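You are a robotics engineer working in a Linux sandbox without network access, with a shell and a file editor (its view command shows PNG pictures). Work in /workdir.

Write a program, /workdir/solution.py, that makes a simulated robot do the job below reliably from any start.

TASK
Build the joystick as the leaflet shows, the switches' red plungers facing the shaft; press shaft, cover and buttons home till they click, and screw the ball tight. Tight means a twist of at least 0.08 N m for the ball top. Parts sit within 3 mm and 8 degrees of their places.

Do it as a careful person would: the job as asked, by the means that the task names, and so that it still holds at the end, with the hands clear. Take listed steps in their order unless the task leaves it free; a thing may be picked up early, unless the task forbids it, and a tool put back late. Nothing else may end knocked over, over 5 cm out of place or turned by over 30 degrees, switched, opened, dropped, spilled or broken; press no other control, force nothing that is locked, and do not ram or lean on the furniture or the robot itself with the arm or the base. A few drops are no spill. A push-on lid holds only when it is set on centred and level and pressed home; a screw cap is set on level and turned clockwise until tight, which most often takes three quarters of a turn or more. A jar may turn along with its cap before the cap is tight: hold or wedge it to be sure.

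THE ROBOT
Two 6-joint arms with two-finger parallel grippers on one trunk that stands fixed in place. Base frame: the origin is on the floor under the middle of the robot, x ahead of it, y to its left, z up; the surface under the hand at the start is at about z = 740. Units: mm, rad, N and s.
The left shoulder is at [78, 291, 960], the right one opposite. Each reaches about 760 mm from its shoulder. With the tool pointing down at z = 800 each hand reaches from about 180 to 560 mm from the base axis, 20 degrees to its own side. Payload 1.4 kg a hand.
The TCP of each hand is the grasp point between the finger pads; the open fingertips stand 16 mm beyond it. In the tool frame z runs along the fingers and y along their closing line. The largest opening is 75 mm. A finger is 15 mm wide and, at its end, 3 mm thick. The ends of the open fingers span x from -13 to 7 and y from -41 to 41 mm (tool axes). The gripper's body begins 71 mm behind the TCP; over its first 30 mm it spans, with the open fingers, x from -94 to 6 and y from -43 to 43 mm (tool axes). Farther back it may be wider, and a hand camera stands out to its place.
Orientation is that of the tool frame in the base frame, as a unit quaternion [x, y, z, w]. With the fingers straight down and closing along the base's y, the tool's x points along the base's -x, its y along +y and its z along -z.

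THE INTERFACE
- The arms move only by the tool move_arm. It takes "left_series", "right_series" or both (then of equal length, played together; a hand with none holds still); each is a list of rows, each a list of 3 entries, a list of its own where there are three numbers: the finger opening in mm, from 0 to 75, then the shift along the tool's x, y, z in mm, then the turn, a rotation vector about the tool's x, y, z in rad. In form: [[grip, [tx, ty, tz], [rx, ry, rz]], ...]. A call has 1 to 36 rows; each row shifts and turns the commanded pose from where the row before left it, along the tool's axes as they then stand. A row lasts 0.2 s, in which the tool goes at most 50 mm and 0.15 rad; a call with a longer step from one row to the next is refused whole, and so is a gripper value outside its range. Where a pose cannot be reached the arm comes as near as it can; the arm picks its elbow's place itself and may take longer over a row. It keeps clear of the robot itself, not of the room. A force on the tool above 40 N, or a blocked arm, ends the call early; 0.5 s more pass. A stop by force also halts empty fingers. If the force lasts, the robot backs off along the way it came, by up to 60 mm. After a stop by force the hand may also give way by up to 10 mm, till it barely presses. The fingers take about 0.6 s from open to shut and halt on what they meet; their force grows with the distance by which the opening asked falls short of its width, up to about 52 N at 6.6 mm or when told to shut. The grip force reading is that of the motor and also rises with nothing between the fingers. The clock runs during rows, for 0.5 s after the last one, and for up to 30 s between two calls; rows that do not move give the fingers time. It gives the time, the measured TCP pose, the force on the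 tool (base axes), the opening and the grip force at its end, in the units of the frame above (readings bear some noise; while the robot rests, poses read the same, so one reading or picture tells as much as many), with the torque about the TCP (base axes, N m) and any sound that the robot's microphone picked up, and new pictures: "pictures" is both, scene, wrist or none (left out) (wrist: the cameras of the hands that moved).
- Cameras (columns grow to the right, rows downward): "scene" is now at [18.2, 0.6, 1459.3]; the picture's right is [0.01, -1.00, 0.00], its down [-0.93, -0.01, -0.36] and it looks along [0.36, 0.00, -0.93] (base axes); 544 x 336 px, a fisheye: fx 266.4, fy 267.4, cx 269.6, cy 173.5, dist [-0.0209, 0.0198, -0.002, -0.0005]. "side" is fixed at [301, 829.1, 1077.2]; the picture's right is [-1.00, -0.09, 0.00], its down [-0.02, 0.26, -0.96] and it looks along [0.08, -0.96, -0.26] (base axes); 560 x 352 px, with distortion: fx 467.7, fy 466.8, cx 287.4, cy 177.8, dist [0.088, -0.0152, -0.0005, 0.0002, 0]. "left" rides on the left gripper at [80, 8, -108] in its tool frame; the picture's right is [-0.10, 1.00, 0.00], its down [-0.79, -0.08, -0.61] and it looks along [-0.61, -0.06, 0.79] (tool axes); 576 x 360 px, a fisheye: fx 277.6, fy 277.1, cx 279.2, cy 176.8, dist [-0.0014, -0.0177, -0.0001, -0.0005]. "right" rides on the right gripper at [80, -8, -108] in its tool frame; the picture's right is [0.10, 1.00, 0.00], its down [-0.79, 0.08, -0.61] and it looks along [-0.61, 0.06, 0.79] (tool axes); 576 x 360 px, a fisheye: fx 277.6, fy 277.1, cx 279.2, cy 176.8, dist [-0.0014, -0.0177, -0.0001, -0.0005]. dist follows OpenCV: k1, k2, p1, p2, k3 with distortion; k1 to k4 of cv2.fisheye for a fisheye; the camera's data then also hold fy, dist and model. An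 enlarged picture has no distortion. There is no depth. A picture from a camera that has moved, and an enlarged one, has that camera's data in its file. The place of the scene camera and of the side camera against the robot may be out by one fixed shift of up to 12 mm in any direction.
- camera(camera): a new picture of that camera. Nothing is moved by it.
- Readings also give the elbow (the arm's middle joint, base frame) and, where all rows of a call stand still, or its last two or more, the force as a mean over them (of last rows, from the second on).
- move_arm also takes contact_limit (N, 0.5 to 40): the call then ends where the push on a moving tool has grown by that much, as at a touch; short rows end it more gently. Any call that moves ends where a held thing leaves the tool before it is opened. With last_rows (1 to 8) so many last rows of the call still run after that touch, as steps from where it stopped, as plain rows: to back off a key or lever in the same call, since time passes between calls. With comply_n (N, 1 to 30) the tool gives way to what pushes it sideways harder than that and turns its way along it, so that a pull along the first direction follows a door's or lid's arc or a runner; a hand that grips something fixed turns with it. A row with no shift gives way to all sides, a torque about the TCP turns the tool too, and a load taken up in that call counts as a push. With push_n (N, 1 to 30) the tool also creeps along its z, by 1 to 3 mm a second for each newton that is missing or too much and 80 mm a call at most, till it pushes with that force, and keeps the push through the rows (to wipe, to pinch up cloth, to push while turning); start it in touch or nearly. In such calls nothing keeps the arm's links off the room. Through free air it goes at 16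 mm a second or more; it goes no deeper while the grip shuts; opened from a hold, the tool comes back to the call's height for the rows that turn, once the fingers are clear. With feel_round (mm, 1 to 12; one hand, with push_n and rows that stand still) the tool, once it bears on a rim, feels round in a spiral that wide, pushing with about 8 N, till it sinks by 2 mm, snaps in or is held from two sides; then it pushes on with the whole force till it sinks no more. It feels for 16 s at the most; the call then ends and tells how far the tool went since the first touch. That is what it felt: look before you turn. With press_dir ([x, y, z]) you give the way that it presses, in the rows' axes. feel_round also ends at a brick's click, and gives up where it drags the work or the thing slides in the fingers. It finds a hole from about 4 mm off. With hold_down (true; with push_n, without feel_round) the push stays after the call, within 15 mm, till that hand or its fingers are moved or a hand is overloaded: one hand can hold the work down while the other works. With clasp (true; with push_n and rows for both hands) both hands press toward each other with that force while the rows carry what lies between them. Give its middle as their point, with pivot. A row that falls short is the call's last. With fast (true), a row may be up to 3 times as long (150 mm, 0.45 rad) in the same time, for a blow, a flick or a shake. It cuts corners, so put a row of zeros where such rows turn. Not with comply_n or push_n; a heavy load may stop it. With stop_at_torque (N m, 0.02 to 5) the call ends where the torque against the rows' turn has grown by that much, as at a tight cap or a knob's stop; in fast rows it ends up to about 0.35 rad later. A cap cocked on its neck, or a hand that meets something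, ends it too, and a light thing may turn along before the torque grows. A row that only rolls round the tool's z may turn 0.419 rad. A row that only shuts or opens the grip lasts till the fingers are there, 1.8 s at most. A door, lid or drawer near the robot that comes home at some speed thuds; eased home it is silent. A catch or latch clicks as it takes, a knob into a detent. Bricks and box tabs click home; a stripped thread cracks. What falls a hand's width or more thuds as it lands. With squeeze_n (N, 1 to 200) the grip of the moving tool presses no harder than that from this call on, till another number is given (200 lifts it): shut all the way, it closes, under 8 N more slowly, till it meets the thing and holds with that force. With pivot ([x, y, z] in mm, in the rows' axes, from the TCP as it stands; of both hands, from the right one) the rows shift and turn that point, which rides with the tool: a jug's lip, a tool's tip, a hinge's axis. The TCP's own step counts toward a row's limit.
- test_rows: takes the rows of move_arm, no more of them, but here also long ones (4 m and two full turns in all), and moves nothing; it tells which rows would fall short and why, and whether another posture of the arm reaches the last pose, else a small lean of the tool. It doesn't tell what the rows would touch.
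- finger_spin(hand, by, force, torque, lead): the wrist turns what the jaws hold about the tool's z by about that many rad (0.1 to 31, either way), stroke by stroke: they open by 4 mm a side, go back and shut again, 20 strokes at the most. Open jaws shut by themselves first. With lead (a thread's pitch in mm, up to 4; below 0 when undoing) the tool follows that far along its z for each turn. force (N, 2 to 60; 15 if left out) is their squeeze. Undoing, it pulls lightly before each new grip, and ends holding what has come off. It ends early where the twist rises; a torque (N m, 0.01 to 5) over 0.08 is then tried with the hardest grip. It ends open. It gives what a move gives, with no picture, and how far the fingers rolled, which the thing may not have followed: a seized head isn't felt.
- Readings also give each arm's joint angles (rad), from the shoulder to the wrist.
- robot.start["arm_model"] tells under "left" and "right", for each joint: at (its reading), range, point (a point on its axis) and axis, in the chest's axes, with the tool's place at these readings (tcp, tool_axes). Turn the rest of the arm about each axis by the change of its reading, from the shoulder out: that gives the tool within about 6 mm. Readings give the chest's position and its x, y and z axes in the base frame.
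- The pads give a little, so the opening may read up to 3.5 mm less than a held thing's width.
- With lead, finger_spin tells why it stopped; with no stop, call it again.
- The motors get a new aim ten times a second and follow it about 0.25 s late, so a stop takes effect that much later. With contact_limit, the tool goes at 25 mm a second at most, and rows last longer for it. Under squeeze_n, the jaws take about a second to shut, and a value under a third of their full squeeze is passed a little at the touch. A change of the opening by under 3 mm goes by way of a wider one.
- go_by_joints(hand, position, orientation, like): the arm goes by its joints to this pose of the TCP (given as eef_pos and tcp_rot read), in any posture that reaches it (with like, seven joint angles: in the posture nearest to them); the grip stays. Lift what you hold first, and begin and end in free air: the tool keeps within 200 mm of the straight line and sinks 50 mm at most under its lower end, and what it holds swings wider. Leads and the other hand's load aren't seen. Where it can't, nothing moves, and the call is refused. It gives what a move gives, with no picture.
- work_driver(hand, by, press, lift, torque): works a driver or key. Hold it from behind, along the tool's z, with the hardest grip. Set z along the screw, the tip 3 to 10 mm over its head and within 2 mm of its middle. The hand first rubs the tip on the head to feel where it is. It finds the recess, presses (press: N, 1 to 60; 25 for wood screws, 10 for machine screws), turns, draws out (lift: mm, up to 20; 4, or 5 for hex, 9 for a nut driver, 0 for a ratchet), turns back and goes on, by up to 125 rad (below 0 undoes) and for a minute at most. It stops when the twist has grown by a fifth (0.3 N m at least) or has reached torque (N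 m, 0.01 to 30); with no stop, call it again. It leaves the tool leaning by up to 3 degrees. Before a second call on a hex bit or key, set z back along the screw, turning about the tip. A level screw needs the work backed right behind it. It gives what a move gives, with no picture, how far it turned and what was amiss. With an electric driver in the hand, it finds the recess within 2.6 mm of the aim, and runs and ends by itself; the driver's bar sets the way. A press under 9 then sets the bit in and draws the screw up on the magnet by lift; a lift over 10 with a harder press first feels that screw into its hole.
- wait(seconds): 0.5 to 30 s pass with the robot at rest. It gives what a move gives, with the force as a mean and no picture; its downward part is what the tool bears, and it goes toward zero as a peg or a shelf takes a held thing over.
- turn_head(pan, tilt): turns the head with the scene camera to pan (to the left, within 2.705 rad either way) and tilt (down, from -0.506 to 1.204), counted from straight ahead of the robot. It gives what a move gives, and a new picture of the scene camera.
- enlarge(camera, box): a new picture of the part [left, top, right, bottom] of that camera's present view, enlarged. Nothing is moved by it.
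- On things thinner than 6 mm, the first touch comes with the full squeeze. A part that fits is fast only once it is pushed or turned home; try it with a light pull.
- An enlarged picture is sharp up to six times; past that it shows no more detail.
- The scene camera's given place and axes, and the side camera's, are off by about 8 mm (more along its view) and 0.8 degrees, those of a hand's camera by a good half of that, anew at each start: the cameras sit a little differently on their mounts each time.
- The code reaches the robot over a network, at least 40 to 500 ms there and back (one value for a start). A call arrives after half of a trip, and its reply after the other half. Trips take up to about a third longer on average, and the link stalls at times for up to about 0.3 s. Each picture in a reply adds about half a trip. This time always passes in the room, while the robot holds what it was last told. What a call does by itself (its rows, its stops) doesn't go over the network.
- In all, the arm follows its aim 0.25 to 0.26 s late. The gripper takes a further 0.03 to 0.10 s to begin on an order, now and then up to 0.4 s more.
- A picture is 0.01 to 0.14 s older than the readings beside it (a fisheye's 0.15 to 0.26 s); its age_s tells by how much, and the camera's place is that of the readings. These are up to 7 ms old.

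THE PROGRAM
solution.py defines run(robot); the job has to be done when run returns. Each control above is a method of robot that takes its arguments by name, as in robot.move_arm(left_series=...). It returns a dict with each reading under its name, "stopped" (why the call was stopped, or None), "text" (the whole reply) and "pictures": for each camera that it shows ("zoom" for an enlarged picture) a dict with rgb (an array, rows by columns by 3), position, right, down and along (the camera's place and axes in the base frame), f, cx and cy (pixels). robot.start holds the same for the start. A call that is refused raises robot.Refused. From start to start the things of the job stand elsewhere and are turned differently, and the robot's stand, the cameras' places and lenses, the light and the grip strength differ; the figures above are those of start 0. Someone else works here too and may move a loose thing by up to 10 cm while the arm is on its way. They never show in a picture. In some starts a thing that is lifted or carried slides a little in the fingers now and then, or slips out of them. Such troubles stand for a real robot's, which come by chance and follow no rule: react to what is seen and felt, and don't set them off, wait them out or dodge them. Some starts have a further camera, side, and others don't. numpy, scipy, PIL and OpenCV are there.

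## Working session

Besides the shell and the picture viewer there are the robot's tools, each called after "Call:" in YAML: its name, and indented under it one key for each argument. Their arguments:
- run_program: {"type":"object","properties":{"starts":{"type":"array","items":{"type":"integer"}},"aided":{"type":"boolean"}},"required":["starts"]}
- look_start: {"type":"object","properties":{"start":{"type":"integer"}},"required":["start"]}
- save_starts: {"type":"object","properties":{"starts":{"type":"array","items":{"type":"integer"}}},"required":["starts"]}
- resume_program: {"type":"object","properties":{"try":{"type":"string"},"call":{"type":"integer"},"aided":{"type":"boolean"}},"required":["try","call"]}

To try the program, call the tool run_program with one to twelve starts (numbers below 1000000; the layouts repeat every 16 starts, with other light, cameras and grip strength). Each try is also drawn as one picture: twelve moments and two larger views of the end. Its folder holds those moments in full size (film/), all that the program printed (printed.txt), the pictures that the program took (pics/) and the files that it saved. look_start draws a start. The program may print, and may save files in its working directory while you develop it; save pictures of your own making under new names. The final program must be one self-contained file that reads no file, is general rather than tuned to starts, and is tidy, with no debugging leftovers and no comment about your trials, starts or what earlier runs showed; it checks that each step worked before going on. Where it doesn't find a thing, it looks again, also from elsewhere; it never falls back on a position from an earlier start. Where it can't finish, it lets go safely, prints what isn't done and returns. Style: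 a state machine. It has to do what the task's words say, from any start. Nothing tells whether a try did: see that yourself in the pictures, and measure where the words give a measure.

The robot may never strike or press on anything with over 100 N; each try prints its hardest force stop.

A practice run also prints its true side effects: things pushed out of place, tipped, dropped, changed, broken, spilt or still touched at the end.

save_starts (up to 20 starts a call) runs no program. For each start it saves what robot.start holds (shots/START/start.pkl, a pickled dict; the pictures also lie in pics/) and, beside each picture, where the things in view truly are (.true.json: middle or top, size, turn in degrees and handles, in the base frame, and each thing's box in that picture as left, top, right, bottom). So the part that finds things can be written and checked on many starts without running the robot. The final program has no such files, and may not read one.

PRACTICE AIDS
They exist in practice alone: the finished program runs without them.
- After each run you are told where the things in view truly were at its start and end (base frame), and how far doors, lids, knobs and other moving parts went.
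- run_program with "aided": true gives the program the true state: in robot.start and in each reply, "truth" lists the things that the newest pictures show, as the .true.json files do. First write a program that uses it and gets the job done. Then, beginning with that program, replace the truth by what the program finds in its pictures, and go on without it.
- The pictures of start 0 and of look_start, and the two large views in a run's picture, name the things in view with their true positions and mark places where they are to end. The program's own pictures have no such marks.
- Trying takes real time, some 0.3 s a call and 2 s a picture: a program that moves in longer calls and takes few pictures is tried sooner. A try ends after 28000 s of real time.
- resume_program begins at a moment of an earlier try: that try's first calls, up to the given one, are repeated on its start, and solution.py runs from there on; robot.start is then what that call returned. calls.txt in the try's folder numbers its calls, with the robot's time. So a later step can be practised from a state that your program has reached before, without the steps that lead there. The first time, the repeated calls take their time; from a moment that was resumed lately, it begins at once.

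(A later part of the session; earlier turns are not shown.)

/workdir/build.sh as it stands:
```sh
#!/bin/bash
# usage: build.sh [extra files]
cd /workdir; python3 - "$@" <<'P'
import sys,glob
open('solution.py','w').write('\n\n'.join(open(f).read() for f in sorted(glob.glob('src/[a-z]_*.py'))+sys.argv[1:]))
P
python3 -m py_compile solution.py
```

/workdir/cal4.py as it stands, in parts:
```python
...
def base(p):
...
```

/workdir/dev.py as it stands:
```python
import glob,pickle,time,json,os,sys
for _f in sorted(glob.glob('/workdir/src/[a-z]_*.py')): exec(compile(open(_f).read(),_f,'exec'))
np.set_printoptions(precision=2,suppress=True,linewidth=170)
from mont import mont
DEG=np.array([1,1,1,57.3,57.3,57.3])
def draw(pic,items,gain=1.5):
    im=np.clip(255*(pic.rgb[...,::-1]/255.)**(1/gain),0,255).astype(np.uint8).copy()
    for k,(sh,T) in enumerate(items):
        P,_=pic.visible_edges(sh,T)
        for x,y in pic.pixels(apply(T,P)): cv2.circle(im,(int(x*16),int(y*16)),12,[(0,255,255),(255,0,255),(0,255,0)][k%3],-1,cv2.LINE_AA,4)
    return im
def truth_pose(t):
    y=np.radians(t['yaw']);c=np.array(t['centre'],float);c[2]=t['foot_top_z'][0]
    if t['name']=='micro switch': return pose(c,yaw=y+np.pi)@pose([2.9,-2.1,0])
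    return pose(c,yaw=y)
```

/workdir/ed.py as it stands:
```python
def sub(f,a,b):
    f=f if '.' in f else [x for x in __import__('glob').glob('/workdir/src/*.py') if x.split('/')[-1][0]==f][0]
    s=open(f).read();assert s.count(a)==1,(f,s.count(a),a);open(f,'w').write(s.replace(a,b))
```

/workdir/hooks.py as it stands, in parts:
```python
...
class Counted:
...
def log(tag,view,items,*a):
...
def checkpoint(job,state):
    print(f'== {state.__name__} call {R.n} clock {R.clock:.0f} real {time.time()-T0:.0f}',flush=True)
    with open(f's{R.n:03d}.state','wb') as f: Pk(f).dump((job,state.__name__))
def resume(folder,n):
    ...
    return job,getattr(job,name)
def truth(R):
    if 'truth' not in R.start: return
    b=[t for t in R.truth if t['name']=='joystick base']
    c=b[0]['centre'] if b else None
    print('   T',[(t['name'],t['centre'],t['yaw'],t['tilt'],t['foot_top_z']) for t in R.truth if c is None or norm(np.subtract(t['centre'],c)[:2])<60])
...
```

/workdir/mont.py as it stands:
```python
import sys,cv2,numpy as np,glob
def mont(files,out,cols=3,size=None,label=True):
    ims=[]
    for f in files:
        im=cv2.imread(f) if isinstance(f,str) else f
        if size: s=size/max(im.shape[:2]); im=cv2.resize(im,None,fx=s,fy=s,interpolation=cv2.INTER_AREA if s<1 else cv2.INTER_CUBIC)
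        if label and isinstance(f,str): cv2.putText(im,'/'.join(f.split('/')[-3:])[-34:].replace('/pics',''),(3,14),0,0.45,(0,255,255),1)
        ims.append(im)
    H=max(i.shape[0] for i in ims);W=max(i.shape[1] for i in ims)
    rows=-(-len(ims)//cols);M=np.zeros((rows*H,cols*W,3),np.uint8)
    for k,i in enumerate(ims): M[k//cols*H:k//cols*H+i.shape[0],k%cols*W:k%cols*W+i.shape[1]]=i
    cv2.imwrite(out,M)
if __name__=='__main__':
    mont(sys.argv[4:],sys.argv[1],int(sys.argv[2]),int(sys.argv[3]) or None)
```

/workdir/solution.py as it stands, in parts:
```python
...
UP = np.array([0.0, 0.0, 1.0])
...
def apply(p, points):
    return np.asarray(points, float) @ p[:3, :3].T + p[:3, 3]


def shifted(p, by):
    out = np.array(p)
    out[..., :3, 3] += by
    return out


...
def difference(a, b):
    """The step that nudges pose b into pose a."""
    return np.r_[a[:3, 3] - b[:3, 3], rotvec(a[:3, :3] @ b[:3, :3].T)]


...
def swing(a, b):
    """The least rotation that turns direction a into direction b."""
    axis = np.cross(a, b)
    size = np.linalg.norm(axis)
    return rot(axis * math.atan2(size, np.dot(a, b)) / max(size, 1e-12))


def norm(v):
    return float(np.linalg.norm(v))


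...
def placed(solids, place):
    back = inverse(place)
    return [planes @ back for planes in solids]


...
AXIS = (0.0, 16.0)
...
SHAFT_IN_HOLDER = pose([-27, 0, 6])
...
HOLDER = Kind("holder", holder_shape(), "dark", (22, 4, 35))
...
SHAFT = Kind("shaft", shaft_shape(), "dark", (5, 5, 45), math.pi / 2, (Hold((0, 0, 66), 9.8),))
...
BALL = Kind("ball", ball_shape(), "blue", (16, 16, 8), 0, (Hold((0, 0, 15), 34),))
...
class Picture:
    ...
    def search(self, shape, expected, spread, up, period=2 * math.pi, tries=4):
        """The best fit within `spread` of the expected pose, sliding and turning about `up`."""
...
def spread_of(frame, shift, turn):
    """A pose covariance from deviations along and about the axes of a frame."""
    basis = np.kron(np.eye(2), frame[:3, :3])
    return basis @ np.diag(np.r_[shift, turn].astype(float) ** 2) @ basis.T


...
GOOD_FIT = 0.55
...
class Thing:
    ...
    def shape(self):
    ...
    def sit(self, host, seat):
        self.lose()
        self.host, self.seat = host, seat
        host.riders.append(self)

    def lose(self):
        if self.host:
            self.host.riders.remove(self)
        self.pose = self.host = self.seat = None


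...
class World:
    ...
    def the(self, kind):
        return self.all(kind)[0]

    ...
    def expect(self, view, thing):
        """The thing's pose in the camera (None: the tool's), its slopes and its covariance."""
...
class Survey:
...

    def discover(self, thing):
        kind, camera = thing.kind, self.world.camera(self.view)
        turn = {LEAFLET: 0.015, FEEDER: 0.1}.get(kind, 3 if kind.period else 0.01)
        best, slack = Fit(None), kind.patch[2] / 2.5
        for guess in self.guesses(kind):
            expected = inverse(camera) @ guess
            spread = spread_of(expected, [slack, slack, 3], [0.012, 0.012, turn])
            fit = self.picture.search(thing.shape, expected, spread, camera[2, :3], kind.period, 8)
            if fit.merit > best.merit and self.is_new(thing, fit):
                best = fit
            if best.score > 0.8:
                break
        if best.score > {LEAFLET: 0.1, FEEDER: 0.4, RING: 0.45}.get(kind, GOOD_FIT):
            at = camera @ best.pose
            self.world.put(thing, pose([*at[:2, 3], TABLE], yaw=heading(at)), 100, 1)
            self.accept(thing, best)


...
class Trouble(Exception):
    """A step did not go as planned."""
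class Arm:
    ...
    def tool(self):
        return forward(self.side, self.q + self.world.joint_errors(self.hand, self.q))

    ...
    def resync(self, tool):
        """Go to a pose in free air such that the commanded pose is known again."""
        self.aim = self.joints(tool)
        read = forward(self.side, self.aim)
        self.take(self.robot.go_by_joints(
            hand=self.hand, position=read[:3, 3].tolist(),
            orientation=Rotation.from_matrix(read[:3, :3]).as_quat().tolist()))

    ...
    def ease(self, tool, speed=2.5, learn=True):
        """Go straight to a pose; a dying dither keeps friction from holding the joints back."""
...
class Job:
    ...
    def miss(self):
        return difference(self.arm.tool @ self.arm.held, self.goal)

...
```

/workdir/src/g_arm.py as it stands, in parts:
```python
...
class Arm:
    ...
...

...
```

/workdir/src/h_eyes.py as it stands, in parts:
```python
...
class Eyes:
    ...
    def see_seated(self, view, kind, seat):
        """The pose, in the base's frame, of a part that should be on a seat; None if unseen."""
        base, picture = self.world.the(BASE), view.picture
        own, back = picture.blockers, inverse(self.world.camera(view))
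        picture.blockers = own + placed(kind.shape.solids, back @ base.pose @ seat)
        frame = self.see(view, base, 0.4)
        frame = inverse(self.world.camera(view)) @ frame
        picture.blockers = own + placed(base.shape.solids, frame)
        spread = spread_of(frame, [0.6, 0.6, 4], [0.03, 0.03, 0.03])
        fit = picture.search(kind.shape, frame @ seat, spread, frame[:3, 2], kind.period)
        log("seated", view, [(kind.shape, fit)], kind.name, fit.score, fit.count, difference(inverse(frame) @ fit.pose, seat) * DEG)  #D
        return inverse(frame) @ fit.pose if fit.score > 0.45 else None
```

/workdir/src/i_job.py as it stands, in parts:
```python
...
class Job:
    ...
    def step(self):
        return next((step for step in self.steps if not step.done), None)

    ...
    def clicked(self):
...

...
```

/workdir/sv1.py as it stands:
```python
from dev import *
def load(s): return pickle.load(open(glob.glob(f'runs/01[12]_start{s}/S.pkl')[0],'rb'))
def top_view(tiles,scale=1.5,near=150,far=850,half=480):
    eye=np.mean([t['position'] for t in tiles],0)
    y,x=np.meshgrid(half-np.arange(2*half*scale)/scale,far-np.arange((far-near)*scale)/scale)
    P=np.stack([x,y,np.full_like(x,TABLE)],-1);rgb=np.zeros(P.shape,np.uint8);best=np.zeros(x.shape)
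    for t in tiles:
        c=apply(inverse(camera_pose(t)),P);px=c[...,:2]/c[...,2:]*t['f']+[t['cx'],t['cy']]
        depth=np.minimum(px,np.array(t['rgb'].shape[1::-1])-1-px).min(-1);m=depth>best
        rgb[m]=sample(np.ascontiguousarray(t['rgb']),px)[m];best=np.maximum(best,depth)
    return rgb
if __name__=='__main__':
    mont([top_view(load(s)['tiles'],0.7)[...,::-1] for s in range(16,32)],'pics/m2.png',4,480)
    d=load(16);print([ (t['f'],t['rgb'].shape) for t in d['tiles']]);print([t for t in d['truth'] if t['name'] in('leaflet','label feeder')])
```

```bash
        return self.step.clicks and any(word in self.arm.sounds for word in ("snap", "click"))

    def let_go(self, rise):
        arm = self.arm
        arm.let_go(Clutter(self.world).opening(arm.tool, self.plan.hold.width)[0])
        arm.ease(shifted(arm.tool, UP * rise), 5, learn=False)

    # -- states: getting to know the bench --

    def prepare(self):
        for arm in self.arms.values():
            arm.park()
            arm.calibrate()
        return self.survey

    def survey(self):
        for arm in self.arms.values():
            arm.park()
        self.eyes.scan_from_head()
        return self.look_around

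    def look_around(self):
        """Look with the hands' cameras for what the head did not find."""
        for (x, z, tilt), arm in product(((300, 1000, 0.0), (440, 960, 0.4)), self.arms.values()):
            if any(not thing.kind.rough for thing in self.world.missing()):
                self.use(arm).travel(hand_down([x, 190 * arm.side, z], 0, tilt),
                                     None if arm.load else 75)
                self.eyes.scan_from_hand(arm)
        if self.base.pose is None:
            raise Trouble("the base is not found")
        return self.sight

    def sight(self):
        """Each arm looks at the base from high above, which ties it to the head's view."""
        for arm in self.arms.values():
            if not arm.tied:
                away = (self.base.pose[:3, 3] - swivel_point(arm.side)) * [1, 1, 0]
                stand = swivel_point(arm.side) + away * min(1, 400 / norm(away)) + UP * -70
                self.use(arm).travel(hand_down(stand, math.atan2(away[1], away[0])), 75)
                self.eyes.see(arm.view(self.base.pose[:3, 3], 110), self.base)
                arm.tied = True
        return self.choose

    # -- states: taking a part --

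    def choose(self):
        step = self.step
        if step is None:
            return self.finish
        if any(arm.load for arm in self.arms.values()):
            return self.choose_again
        if step.kind is BALL and self.world.the(BALL).host:
            return self.reach_ball
        planner, parts = Planner(self.world, step), self.loose_parts()
        if not parts:
            raise Trouble(f"no {step.kind.name} is found")
        plan = cheapest(map(planner.direct, parts))
        if plan is None or plan.cost > 4.5 and not step.relays:
            plan = (cheapest(map(planner.relay, parts)) or plan
                    or cheapest(planner.clearing(part, self.steps) for part in parts))
        if plan is None or plan.relay and step.relays > 4:
            raise Trouble(f"no hand can bring the {step.kind.name} to its place")
        self.plan = plan
        log("plan", None, [], step.name, plan.part.kind.name, plan.hand, plan.hold.point, round(math.asin(-plan.grasp[2, 0]), 2), round(plan.cost, 2), plan.part.place[:3, 3], plan.relay, plan.skew)  #D
        return self.fetch

    def choose_again(self):
        """With a part still in the hand: try its seat anew, or set it down for a fresh hold."""
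        arm = self.use(self.arms[self.plan.hand])
        planner = Planner(self.world, self.step)
        grips = Grips(self.world, arm.load).only(arm.hand, self.plan.hold, inverse(arm.held))
        onward = arm.load.kind is self.step.kind and planner.to_seat(grips)
        if not onward or self.step.troubles % 2 == 0 and arm.load.kind is not SHAFT:
            onward = planner.to_bench([grips], self.base.pose[:3, 3]) or onward
        if not onward:
            raise Trouble(f"there is no place for the {arm.load.kind.name}")
        self.plan = onward
        return self.set_down if onward.relay else self.carry

    def fetch(self):
        plan, part = self.plan, self.plan.part
        arm, carrier = self.use(self.arms[plan.hand]), part.host or part
        planned, grasp = part.place, pose(yaw=plan.skew) @ plan.grasp
        gap = Clutter(self.world, part).opening(planned @ grasp, plan.hold.spread(plan.skew))[0]
        above = part.kind.height - plan.hold.point[2] + 24
        arm.travel(shifted(planned @ grasp, UP * above), min(75, gap + 16))
        self.eyes.see(arm.view(part.place[:3, 3], carrier.kind.radius + 28), carrier)
        arm.grip = gap
        arm.ease(shifted(part.place @ grasp, UP * (above - 10)))
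        self.eyes.see(arm.view(part.place[:3, 3], carrier.kind.radius + 12), carrier)
        if abs(wrap(heading(part.place) - heading(planned))) > 0.3:
            return self.choose
        for _ in range(3):
            miss = arm.ease(part.place @ grasp)
            log("down", None, [], miss * DEG, arm.droop * 1e3)  #D
            if np.abs(miss[:3]).max() < 1.3:
                break
        arm.take_hold(part, part.place @ pose(yaw=plan.skew), plan.hold)
        arm.play(arm.line(shifted(arm.tool, UP * 20), 4) + arm.droop)
        return self.set_down if plan.relay else self.carry

    def set_down(self):
        arm, target = self.arm, self.plan.target
        part = arm.load
        arm.travel(shifted(target, UP * 20) @ inverse(arm.held))
        self.eyes.see_load(arm, arm.view((arm.tool @ arm.held)[:3, 3], part.kind.radius + 28))
        arm.ease(shifted(target, UP * -1) @ inverse(arm.held), learn=False)
        arm.push(target @ inverse(arm.held), 1.5)
        stands = arm.tool @ arm.held
        self.let_go(part.kind.height - self.plan.hold.point[2] + 22)
        self.world.put(part, pose([*stands[:2, 3], TABLE], yaw=heading(stands)), 3, 0.1)
        self.step.relays += 1
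        self.eyes.see(arm.view(part.pose[:3, 3], part.kind.radius + 28), part)
        return self.choose

    # -- states: fitting a part --

    def carry(self):
        arm, step = self.arm, self.step
        self.seat = min(turned(step.kind, step.seat), key=lambda seat: abs(wrap(
            heading(self.base.pose @ seat) - heading(self.plan.target))))
        self.goal = self.base.pose @ self.seat
        self.catches, self.attempts, arm.sounds = list(step.catches), 0, ""
        if step.kind is COVER:
            return self.peer
        arm.travel(self.above_seat(step.clear))
        self.look_at_seat()
        return self.align

    def peer(self):
        """The cover will hide the base, so look at that from a little to one side."""
        arm, over = self.arm, self.above_seat(self.step.clear)
        facing = heading(over @ pose(matrix=FLIP))
        asides = [shifted(over, rot(UP * (facing + turn)) @ [far, 0, 0])
                  for turn, far in ((0, 45), (0.8, 50), (-0.8, 50), (1.6, 55), (-1.6, 55))]
        arm.travel(next((at for at in asides if strain(self.world, arm.hand, at) < np.inf), over))
        view = arm.view(self.base.pose[:3, 3], 90)
        self.eyes.see_load(arm, view)
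        self.goal = self.eyes.see(view, self.base) @ self.seat
        arm.ease(self.above_seat(self.step.clear), 8)
        return self.align

    def align(self):
        for _ in range(3):
            self.arm.ease(self.above_seat(self.catches[0] + 5), 3.5)
            self.look_at_seat()
            log("hover", None, [], self.miss() * DEG, self.arm.droop * 1e3)  #D
            if norm(self.miss()[:2]) < 1.4:
                break
        return self.insert

    def insert(self):
        """Try the part lightly at its next catch; each new attempt aims a little aside."""
        arm, catch = self.arm, self.catches[0]
        asides = [(0, 0), (0, 0), *circle(1.2, count=5)]
        if self.attempts >= len(asides):
            raise Trouble(f"the {self.step.name} does not go in")
        tool = self.above_seat(catch - 3, asides[self.attempts])
        arm.ease(tool, 1.5, learn=False)
        arm.push(tool, 2.5)
        self.world.doubt(self.base, 0.5, 0.005)
        log("peck", None, [], self.miss() * DEG, arm.force)  #D
        if self.step.kind is BALL:
            return self.start_thread
        if self.miss()[2] > catch - 2.2:
            self.attempts += 1
            return self.align
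        self.catches.pop(0)
        return self.align if self.catches else self.lower

    def lower(self):
        arm, step = self.arm, self.step
        arm.ease(self.above_seat(step.drop), 2.5, learn=False)
        if step.drop:
            return self.release
        for force in (4, 8, 12, 17, 23) if step.clicks else (4,):
            if not self.clicked():
                arm.push(self.above_seat(0), force)
                log("press", None, [], force, self.miss() * DEG, arm.force)  #D
        if self.clicked():
            return self.release
        self.look_at_seat()
        miss = self.miss()
        log("seen", None, [], miss * DEG, arm.force)  #D
        if not step.clicks and norm(miss[:2]) < 2.2 and miss[2] < 3 and norm(miss[3:]) < 0.12:
            return self.release
        return self.try_again

    def try_again(self):
        self.catches = self.catches or list(self.step.catches[-1:])
        self.attempts += 1
        self.arm.ease(shifted(self.arm.tool, UP * (self.catches[0] + 5 - self.miss()[2])), 3.5)
        return self.align

    def release(self):
        step, top = self.step, self.step.kind.height - self.plan.hold.point[2]
        self.let_go(max(top, step.catches[0] - step.drop if step.kind is RING else 0) + 20)
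        self.world.doubt(self.base, 1.0, 0.01)
        if self.clicked():
            return self.accept
        return self.check

    def check(self):
        arm, step = self.arm, self.step
        view = arm.view(apply(self.base.pose, self.seat[:3, 3]), 50)
        found = self.eyes.see_seated(view, step.kind, self.seat)
        miss = None if found is None else difference(found, self.seat)
        if found is None or miss[2] < -4.5:
            raise Trouble(f"the {step.name} is not in its place")
        if miss[2] < 4.5 and norm(miss[:2]) < 2.8 and norm(miss[3:]) < 0.13:
            return self.accept
        place = self.base.pose @ shifted(found, UP * max(0, step.drop - miss[2]))
        arm.ease(place @ inverse(arm.held))
        arm.take_hold(self.plan.part, place, self.plan.hold)
        return self.try_again

    def accept(self):
        self.plan.part.sit(self.base, self.seat)
        self.step.done, self.arm.sounds = True, ""
        truth(self.robot)  #D
        return self.choose

    # -- states: screwing the ball on --

    def start_thread(self):
        """Turn the ball as far as this hold allows, and try it with a light pull."""
        arm, miss = self.arm, self.miss()
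        if norm(miss[:2]) > 2.2 or miss[2] > self.catches[0] + 1.5:
            return self.try_again
        tool, centre = arm.tool, apply(arm.tool @ arm.held, BALL_CENTRE)
        angles = np.arange(0, 2.3, 0.1)
        room = turning_room(self.world, arm.hand, tool, centre, angles[1:])
        angle = angles[(room + [False]).index(False)]
        for start, end in pieces(angle, 0.45):
            arm.swing(tool, centre, start, end, 3)
        low = arm.tool
        arm.ease(shifted(low, UP * 8), learn=False)
        log("pull", None, [], angle, difference(arm.tool, low)[:3], arm.force)  #D
        if arm.tool[2, 3] > low[2, 3] + 4.5:
            arm.ease(shifted(tool, UP * 8))
            return self.try_again
        arm.ease(low, learn=False)
        self.turned = angle
        arm.load.sit(self.base, self.step.seat)
        self.let_go(32)
        return self.reach_ball

    def ball_centre(self, base):
        height = max(0, THREAD - self.turned / (2 * math.pi))
        return apply(base @ self.step.seat, BALL_CENTRE) + UP * height

    def reach_ball(self):
        self.world.doubt(self.base, 1.5, 0.02)
        centre = self.ball_centre(self.base.pose)
        self.stroke = best_stroke(self.world, centre)
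        if self.stroke is None:
            raise Trouble("no hand can turn the ball")
        arm = self.use(self.arms[self.stroke.hand])
        arm.travel(shifted(self.stroke.first, centre + UP * 40), STROKE_GAP + 10)
        log("stroke", None, [], self.stroke.hand, math.asin(-self.stroke.first[2, 0]), self.stroke.angle)  #D
        return self.screw

    def screw(self):
        """One stroke of the wrist round the shaft, in pieces between which the torque is read."""
        arm, stroke = self.arm, self.stroke
        if self.turned > 2 * math.pi * (THREAD + 5):
            raise Trouble("the ball does not get tight")
        self.world.doubt(self.base, 0.7, 0.007)
        view = arm.view(apply(self.base.pose, [*AXIS, 50]), 75)
        centre = self.ball_centre(self.eyes.see(view, self.base))
        tool = shifted(stroke.first, centre)
        arm.grip = STROKE_GAP
        arm.ease(tool, 4)
        arm.set_grip(0)
        if abs(arm.gap - BALL.holds[0].width + 1.5) > 3.5:
            raise Trouble("the ball is not between the fingers")
        near_end = self.turned + stroke.angle > 2 * math.pi * (THREAD - 0.8)
        for start, end in pieces(stroke.angle, 0.2 if near_end else 0.4):
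            arm.swing(tool, centre, start, end, 2)
            self.turned += end - start
            if self.resists():
                arm.swing(tool, centre, end, end + 0.06, 2)
                if self.resists():
                    return self.check_ball
        log("turned", None, [], self.turned, np.array(self.torques[-len(pieces(stroke.angle, 0.2 if near_end else 0.4)):]) * 100, arm.gap)  #D
        arm.let_go(STROKE_GAP)
        arm.swing(tool, centre, stroke.angle, 0, 0)
        return self.screw

    def resists(self):
        self.torques.append(self.arm.torque[2])
        return self.torques[-1] > TIGHT + np.clip(np.median(self.torques), 0.03, 0.12)

    def check_ball(self):
        """A ball that resists is tight only if it is all the way down."""
        arm, ball = self.arm, self.world.the(BALL)
        log("tight", None, [], self.turned, np.array(self.torques[-8:]) * 100)  #D
        arm.let_go(STROKE_GAP + 6)
        arm.ease(shifted(arm.tool, UP * 30), 5, learn=False)
        self.world.doubt(self.base, 5, 0.1)
        view = arm.view(apply(self.base.pose, [*AXIS, 70]), 80)
        found = self.eyes.see_seated(view, BALL, ball.seat)
        if found is None or found[2, 3] > ball.seat[2, 3] + 3:
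            raise Trouble("the ball is not all the way down")
        self.step.done = True
        truth(self.robot)  #D
        return self.finish

    # -- states: troubles and the end --

    def recover(self):
        """Get the hand out of the work, keeping a part that it still has, and look afresh."""
        arm = self.arm
        if arm and not arm.parked:
            if arm.load and self.clicked():
                self.let_go(40)
                self.accept()
            elif arm.load and (arm.load.host or not arm.has(self.plan.hold)):
                arm.let_go(self.plan.hold.width + 10)
            elif not arm.load and arm.grip < arm.gap:
                arm.let_go(arm.gap + 12)
            arm.withdraw()
        for thing in self.world.standing():
            self.world.doubt(thing, 1.5, 0.02)
        return self.survey if self.arm else self.prepare

    def give_up(self):
        arm = self.arm
        if arm and arm.load and arm.has(self.plan.hold):
            arm.withdraw()
            grips = Grips(self.world, arm.load).only(arm.hand, self.plan.hold, inverse(arm.held))
            spots, costs = free_spots(self.world, arm.load, arm.tool[:3, 3])
            if plan := grips.plan(spots, extras=costs):
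                self.plan = plan
                self.set_down()
        return self.finish

    def finish(self):
        if self.arm and not self.arm.parked:
            if self.arm.grip < self.arm.gap:
                self.arm.let_go(self.arm.gap + 12)
            self.arm.withdraw()
        for arm in self.arms.values():
            arm.park()
        return None


def pieces(angle, size):
    """An angle cut into equal pieces of at most this size."""
    cuts = np.linspace(0, angle, math.ceil(angle / size) + 1)
    return list(zip(cuts, cuts[1:]))
E
python3 - <<'P'
from ed import sub
sub('g','''        self.parked = False

    def take(''','''        self.parked = self.tied = False
        self.in_step = False  # whether the commanded pose is known exactly

    def take(''')
sub('g','''        self.sounds +=''','''        self.torque = np.array(reply[self.hand + "_torque"])
        self.sounds +=''')
sub('g','''                self.aim = self.q
''','''                self.aim, self.droop, self.in_step = self.q, np.zeros(6), False
''')
sub('g','''            orientation=Rotation.from_matrix(read[:3, :3]).as_quat().tolist()))
''','''            orientation=Rotation.from_matrix(read[:3, :3]).as_quat().tolist()))
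        self.in_step = True
''')
sub('g','''    def park(self):
        if not self.parked:
            self.travel(hand_down([230, 430 * self.side, 950], 0.0))
            self.parked = True
''','''    def swing(self, tool, centre, start, end, force):
        """Turn a pose about the upright through a point, leading each joint by its friction."""
        angles = np.linspace(start, end, math.ceil(abs(end - start) / 0.125) + 1)
        path = np.array([self.joints(swung(tool, centre, angle)) for angle in angles])
        lead = 0.7 * FRICTION * np.clip(np.gradient(path, abs(angles[1] - start), axis=0) / 0.03, -1, 1)
        self.play([q + self.droop + ahead - force * jacobian(self.side, q)[2] / STIFFNESS
                   for q, ahead in zip(path[1:], lead[1:])])

    def has(self, hold):
        """Whether the fingers' gap is that of this hold."""
        return -4.5 < self.gap - hold.width < 2.5

    def take_hold(self, part, place, hold):
        self.set_grip(0)
        log("grip", None, [], self.gap, hold.width)  #D
        if not self.has(hold):
            raise Trouble(f"the fingers did not get the {part.kind.name}")
        held = inverse(self.tool) @ place
        self.load, self.held = part, shifted(held, [0, -apply(held, hold.point)[1], 0])
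        part.lose()
        part.held = True

    def let_go(self, grip):
        """Stop pushing, then open."""
        self.play([self.q + self.droop])
        if self.load:
            self.load.held, self.load = False, None
        self.set_grip(grip)

    def withdraw(self):
        """Rise straight out of the work, as far as the arm can."""
        tool = self.tool
        top = max(0, TABLE + 135 + (self.load.kind.height if self.load else 0) - tool[2, 3])
        for rise in np.linspace(top, 0, 8)[:-1]:
            q = joints_for(self.side, shifted(tool, UP * rise))
            if rise > 5 and ((q > JOINT_LOW) & (q < JOINT_HIGH)).all():
                self.ease(shifted(tool, UP * rise), 6, learn=False)
                return

    def park(self):
        home = hand_down([230, 430 * self.side, 950])
        if not self.parked:
            if self.world.standing():
                self.travel(home)
            if not self.in_step:
                self.resync(home)
            self.parked = True
''')
sub('g','''    def view(self, point, radius):
        """An enlarged picture round a point, with the fingers marked as hiding things."""
        trim = self.world.trims[self.hand][:6]
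        direction = apply(inverse(self.tool @ nudged(self.mount, trim)), point)
        box = zoom_box(self.whole, direction, radius / norm(direction))
        picture = Picture(self.robot.enlarge(camera=self.hand, box=box)["pictures"]["zoom"])
        turn =''','''    def enlarge(self, point, radius):
        trim = self.world.trims[self.hand][:6]
        direction = apply(inverse(self.tool @ nudged(self.mount, trim)), point)
        box = zoom_box(self.whole, direction, radius / norm(direction))
        return self.robot.enlarge(camera=self.hand, box=box)["pictures"]["zoom"]

    def view(self, point, radius):
        """An enlarged picture round a point."""
        return self.as_view(Picture(self.enlarge(point, radius)))

    def as_view(self, picture):
        """A picture just taken, with the fingers marked as hiding things."""
        trim = self.world.trims[self.hand][:6]
        turn =''')
P
cat > pl1.py.new <<'E'
if __name__=='__main__':
  for s in map(int,sys.argv[1:]):
    w=world_of(s%16+16);base=w.the(BASE);t0=time.time();o=f'{s:2d}'
    if s>=100:
        rg=np.random.default_rng(s)
        for t in w.standing():
            if t.kind.rough: continue
            for _ in range(30):
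                old=t.pose;t.pose=nudged(old,np.r_[rg.uniform(-1,1,2)*(15 if t is base else 40),0,0,0,rg.uniform(-1,1)*(0.3 if t is base else 3)])
                P=apply(t.pose,t.shape.skin)
                if cKDTree(Clutter(w,t).points[:,:2]).query(P[:,:2])[0].min()>18 and 200<t.pose[0,3]<max(old[0,3]+1,600): break
                t.pose=old
    job=Job.__new__(Job);job.world=w;job.base=base;job.steps=leaflet_steps();job.arms={};log=lambda *a:None
    while step:=job.step:
        try: job.choose()
        except Trouble as e:
            o+=f' {step.name[:2]}:NONE';job.loose_parts()[0].sit(base,step.seat);step.done=True;continue
        pl=job.plan
        if pl.relay: o+=f' [{pl.part.kind.name[:2]} {pl.hand[0]}{tilt(pl) or ""} s{pl.skew}]';pl.part.pose=pl.target;step.relays+=1
        else: o+=f' {step.name[:2]}:{pl.hand[0]}{tilt(pl) or ""}({pl.cost:.1f})';pl.part.sit(base,step.seat);step.done=True
    k=best_stroke(w,apply(base.pose,[*AXIS,116]));o+=f' turn {k.hand[0]} {-math.asin(k.first[2,0]):.2f} {k.angle:.1f}'
    print(o,f'{time.time()-t0:.0f}s',flush=True)
E
sed -i '/^if __name__/,$d' pl1.py; cat pl1.py.new >> pl1.py; rm pl1.py.new; sed -i "s/Survey(w,top_view(d\['tiles'\])).run()/pc=top_view(d['tiles']);Survey(w,View('scene',pc,pc.read)).whole()/" pl1.py
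export OMP_NUM_THREADS=1 OPENBLAS_NUM_THREADS=1; (python3 pl1.py 0 1 2 3 4 5 6 7 > /tmp/a.txt 2>&1 &  python3 pl1.py 8 9 10 11 12 13 14 15 > /tmp/b.txt 2>&1; wait); cat /tmp/a.txt /tmp/b.txt
```

```text
269 load sleeve 0.61 0.78 279 [ 0.1  0.   0.  -0.1 -0.  -0. ] [-0.5  0.1  1.5 -0.2  0.6  0. ]
269 see base 0.95 433 [ 0.8 -0.6  0.4  0.1 -0.  -0.2]
269 hover [-0.7 -0.9 43.9 -0.3  0.3  0. ] [ 1.6 -1.9 -0.  -2.8  2.2  2.8]
271 peck [-1.   1.3 31.   0.   0.5  0.1] [ 1.   1.7 -0.1]
272 lowered [-0.6  0.5  1.8  0.1  0.1 -0. ] [-1.2 -1.2 -0.8]
274 load sleeve 0.71 0.75 283 [ 0.   0.   0.  -0.1  0.2  0. ] [-0.4  0.   1.2 -0.   0.7  0. ]
274 see base 0.92 419 [-0.   0.1 -0.   0.2  0.  -0. ]
274 seen [-0.3  0.5 -0.  -0.2  0.3  0. ] [-0.3  1.4  3.9]
277 see base 0.82 313 [ 0.6 -0.7  0.6  0.  -0.  -0. ]
277 check sleeve 0.84 [-0.5  0.5 -0.9  0.1  0.1 -0. ]
   T [('joystick base', [356.0, 22.0, 756.0], -113.0, 0, [740.0, 773.0]), ('micro switch', [391.0, 5.0, 769.0], -114.0, 
277 plan ball right (0, 0, 15) 0.0 0.78 [ 298.  -181.7  740. ]
Traceback (most recent call last):
  File "/workdir/pl1.py", line 32, in <module>
    try: job.choose()
         ~~~~~~~~~~^^
  File "/workdir/src/i_job.py", line 163, in choose
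    log("plan", None, [], step.name, plan.part.kind.name, plan.hand, plan.hold.point, round(math.asin(-plan.grasp[2, 0]), 2), round(plan.cost, 2), plan.part.place[:3, 3], plan.relay, plan.skew)  #D
    ^^^
NameError: name 'log' is not defined
Traceback (most recent call last):
  File "/workdir/pl1.py", line 32, in <module>
    try: job.choose()
         ~~~~~~~~~~^^
  File "/workdir/src/i_job.py", line 163, in choose
    log("plan", None, [], step.name, plan.part.kind.name, plan.hand, plan.hold.point, round(math.asin(-plan.grasp[2, 0]), 2), round(plan.cost, 2), plan.part.place[:3, 3], plan.relay, plan.skew)  #D
    ^^^
NameError: name 'log' is not defined
```

```bash
cd /workdir && echo "def log(*a): pass" >> dev.py; export OMP_NUM_THREADS=1 OPENBLAS_NUM_THREADS=1; (python3 pl1.py 0 1 2 3 4 5 6 7 > /tmp/a.txt 2>&1 &  python3 pl1.py 8 9 10 11 12 13 14 15 > /tmp/b.txt 2>&1; wait); cat /tmp/a.txt /tmp/b.txt
```

```text
 0 sw:r(1.9) sw:l(2.3) [sw r-0.2 s0] sw:r(2.0) [sw l-0.37 s0] sw:l(1.7) sh:r(0.9) ri:r(1.9) co:l(0.9) bu:l(1.2) bu:l(1.3) sl:r(0.8) ba:r(0.8) turn l -0.00 2.7 22s
 1 sw:l(2.1) sw:l(3.1) sw:r0.2(3.0) [sw l-0.2 s0.3] sw:l(1.8) sh:l(0.8) ri:r(1.7) co:l(0.9) bu:l(1.2) bu:l(1.3) sl:r(1.3) ba:l(0.7) turn l -0.00 2.7 19s
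 2 sw:r(2.1) sw:r(2.5) sw:r0.38(3.8) sw:r-0.2(4.1) sh:r(0.9) ri:r(1.5) [co l s0] co:r(1.0) bu:r(2.0) bu:r0.55(3.8) sl:r(0.8) ba:r0.38(2.1) turn r -0.00 2.7 19s
 3 sw:l(2.4) sw:r(3.1) [sw r0.55 s-0.3] sw:l0.2(2.9) [sw l0.7 s-0.3] sw:l(2.1) sh:r0.38(2.1) ri:l(1.7) co:l(1.3) bu:l(1.6) bu:r(1.7) sl:r0.38(1.9) ba:r0.55(3.3) turn l 0.20 2.7 15s
 4 sw:r0.2(2.4) sw:r0.2(2.6) sw:r0.2(3.0) [sw l0.38 s0] sw:r(2.1) sh:r(1.2) ri:r(1.8) co:l-0.37(3.1) bu:r0.38(3.0) bu:r0.38(3.5) sl:r(1.0) ba:r0.2(1.4) turn r 0.20 2.7 18s
 5 sw:r(1.8) sw:r(1.7) sw:r(2.2) sw:r(2.2) sh:r(0.7) ri:r(1.3) co:l0.2(1.5) bu:r(1.4) bu:r(1.5) sl:r(0.6) ba:r(0.7) turn r -0.00 2.7 17s
 6 sw:r(2.0) sw:r(2.0) sw:r0.2(2.7) sw:r0.2(2.5) sh:r(1.4) ri:r(1.7) co:l0.38(2.2) bu:l(1.5) bu:l(1.6) sl:r(1.3) ba:r0.38(2.3) turn r 0.20 2.7 16s
 7 sw:l0.2(2.4) sw:r0.2(2.7) sw:r0.38(3.5) [sw l0.55 s0] sw:l(2.2) sh:r0.38(2.2) ri:l(1.8) co:l(1.2) bu:l(1.5) bu:l(1.4) sl:l(1.2) ba:r0.55(3.0) turn l 0.20 2.7 16s
 8 sw:r(2.0) sw:r(2.1) sw:l0.2(3.0) [sw r-0.2 s0] sw:l(2.2) sh:r(1.2) ri:r(2.2) co:l(1.2) bu:r(1.5) bu:l(1.5) sl:l(1.0) ba:l0.55(2.9) turn l 0.20 2.7 18s
 9 sw:l(1.9) sw:l0.38(3.6) sw:l(2.3) [sw r s0] sw:l(2.3) sh:l(1.2) ri:r0.55(3.8) co:l(1.0) bu:l(1.4) bu:l(1.5) sl:l(1.1) ba:l(1.1) turn l -0.00 2.7 20s
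10 sw:l(2.1) sw:l0.2(2.6) sw:l0.2(3.1) sw:l0.2(3.4) sh:l0.38(2.1) ri:l0.55(3.9) co:l0.38(2.3) bu:l(1.7) bu:l0.55(3.8) sl:l(1.1) ba:l0.2(1.5) turn l 0.20 2.7 14s
11 sw:l0.2(2.6) sw:r0.38(3.3) [sw l s0] sw:l0.55(4.1) [sw r0.38 s0] sw:l0.38(3.5) sh:r0.55(2.8) ri:l0.38(3.3) co:l-0.37(3.2) bu:l(1.5) bu:l(1.9) sl:l0.38(2.2) ba:r0.55(3.0) turn l 0.55 1.9 20s
12 sw:l0.38(3.0) sw:l0.38(3.1) sw:l(2.7) [sw r s0] sw:l0.38(3.3) sh:l1.05(5.4) ri:l0.38(3.0) [co l s0] co:l0.38(1.9) bu:l0.55(3.8) bu:l0.55(4.0) sl:l0.38(2.5) ba:l0.38(2.3) turn l 0.55 2.0 15s
13 sw:r(2.5) sw:l0.2(2.6) sw:r(2.5) [sw l0.38 s0] sw:r(2.3) sh:r(1.0) ri:r(1.6) co:l0.38(2.4) bu:r(1.3) bu:r(1.5) sl:r(1.0) ba:r0.38(2.1) turn r -0.00 2.7 19s
14 sw:r(2.2) sw:r(1.8) sw:r-0.2(3.6) [sw l s0.3] sw:l(1.8) sh:r(1.0) ri:r(1.6) co:l(1.0) bu:l(1.6) bu:l(1.6) sl:l(0.9) ba:r0.38(2.1) turn r -0.00 2.7 19s
15 sw:r(1.9) sw:r(2.0) sw:r(2.0) sw:r(2.3) sh:r(0.9) ri:r-0.2(2.9) co:l(1.1) bu:r(1.2) bu:l(1.4) sl:r-0.2(2.2) ba:l0.2(1.5) turn r -0.00 2.7 15s
```

```bash
cd /workdir && python3 - <<'P'
from ed import sub
sub('g','''        self.in_step = False  # whether the commanded pose is known exactly
''','')
sub('g','self.aim, self.droop, self.in_step = self.q, np.zeros(6), False','self.aim, self.droop = self.q, np.zeros(6)')
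sub('g','''        self.in_step = True
''','')
sub('g','''            if not self.in_step:
                self.resync(home)
''','''            self.resync(home)
''')
sub('g','''        if not self.has(hold):
            raise''','''        part.lose()
        if not self.has(hold):
            raise''')
sub('g','''        part.lose()
        part.held = True
''','''        part.held = True

    def tug(self):
        """Whether the held part is fast: the hand does not follow a light pull."""
        low = self.tool
        self.ease(shifted(low, UP * 8), learn=False)
        log("pull", None, [], difference(self.tool, low)[:3], self.force)  #D
        return self.tool[2, 3] < low[2, 3] + 4
''')
sub('i','''        low = arm.tool
        arm.ease(shifted(low, UP * 8), learn=False)
        log("pull", None, [], angle, difference(arm.tool, low)[:3], arm.force)  #D
        if arm.tool[2, 3] > low[2, 3] + 4.5:
            arm.ease(shifted(tool, UP * 8))
            return self.try_again
        arm.ease(low, learn=False)
        self.turned = angle
''','''        if not arm.tug():
            arm.swing(shifted(tool, UP * 10), centre, angle + 0.01, 0, 0)
            return self.try_again
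        self.turned = angle
''')
sub('i','''        if not step.clicks and norm(miss[:2]) < 2.2 and miss[2] < 3 and norm(miss[3:]) < 0.12:
            return self.release
        return self.try_again
''','''        if norm(miss[:2]) > 2.2 or miss[2] > (1.5 if step.clicks else 3) or norm(miss[3:]) > 0.12:
            return self.try_again
        return self.release if not step.clicks or arm.tug() else self.try_again
''')
sub('i','''        if self.clicked():
            return self.accept
        return self.check
''','''        return self.accept if step.clicks else self.check
''')
sub('i','''        return self.screw

    def screw''','''        if self.ball_height() is None:
            self.world.the(BALL).lose()
            raise Trouble("the ball is not on the shaft")
        return self.screw

    def ball_height(self):
        """How far above its seat the ball is seen; None if it is not there."""
        seat = self.world.the(BALL).seat
        view = self.arm.view(apply(self.base.pose, [*AXIS, 70]), 80)
        found = self.eyes.see_seated(view, BALL, seat)
        return None if found is None else found[2, 3] - seat[2, 3]

    def screw''')
sub('i','''        arm, ball = self.arm, self.world.the(BALL)
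''','''        arm = self.arm
''')
sub('i','''        view = arm.view(apply(self.base.pose, [*AXIS, 70]), 80)
        found = self.eyes.see_seated(view, BALL, ball.seat)
        if found is None or found[2, 3] > ball.seat[2, 3] + 3:
''','''        height = self.ball_height()
        if height is None or height > 2 and self.turned < 2 * math.pi * (THREAD - 0.7):
''')
sub('h','''        picture.blockers = own + placed(base.shape.solids, frame)
''','''        picture.blockers = own + placed(base.kind.shape.solids, frame)
        for rider in base.riders:
            if rider.seat is not seat:
                picture.blockers += placed(rider.kind.shape.solids, frame @ rider.seat)
''')
sub('e','''    def discover(self, thing):
        kind, camera = thing.kind, self.world.camera(self.view)
''','''    def in_holder(self):
        """Whether the shaft is seen standing in its holder."""
        holder = self.world.the(HOLDER)
        if holder.pose is None:
            return False
        expected = self.world.expect(self.view, holder)[0] @ SHAFT_IN_HOLDER
        spread = spread_of(expected, [1.5, 1.5, 1], [0.04, 0.04, 0.05])
        fit = self.picture.search(SHAFT.shape, expected, spread, expected[:3, 2], SHAFT.period)
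        return fit.score > GOOD_FIT

    def discover(self, thing):
        kind, camera = thing.kind, self.world.camera(self.view)
        if kind is SHAFT and self.in_holder():
            thing.sit(self.world.the(HOLDER), SHAFT_IN_HOLDER)
            return
''')
P
python3 - <<'P'
s=open('/workdir/hooks.py').read()
s=s[:s.index('def truth(R)')]+'''def truth(R,every=False):
    if 'truth' not in R.start: return
    b=[t for t in R.truth if t['name']=='joystick base']
    c=b[0]['centre'] if b else None
    print('   T',*[(t['name'][-6:],*map(int,t['centre']),int(t['yaw']),t['tilt']) for t in R.truth if 'mailer' not in t['name'] and (every or c is None or norm(np.subtract(t['centre'],c)[:2])<60)])
def summary():
    sys.stdout.flush();print('.'*1500)
'''
s=s.replace("    with open(f's{R.n","    if state.__name__=='recover': truth(R,True)\n    with open(f's{R.n")
open('/workdir/hooks.py','w').write(s)
P
cat > go0.py <<'E'
def run(robot):
    global R
    R=Counted(robot);job=Job(R)
    job.run(job.prepare)
    print(' '*3000)
E
./build.sh hooks.py go0.py; python3 -m pyflakes solution.py 2>&1 | head
```

```text
python3.13: No module named pyflakes
```

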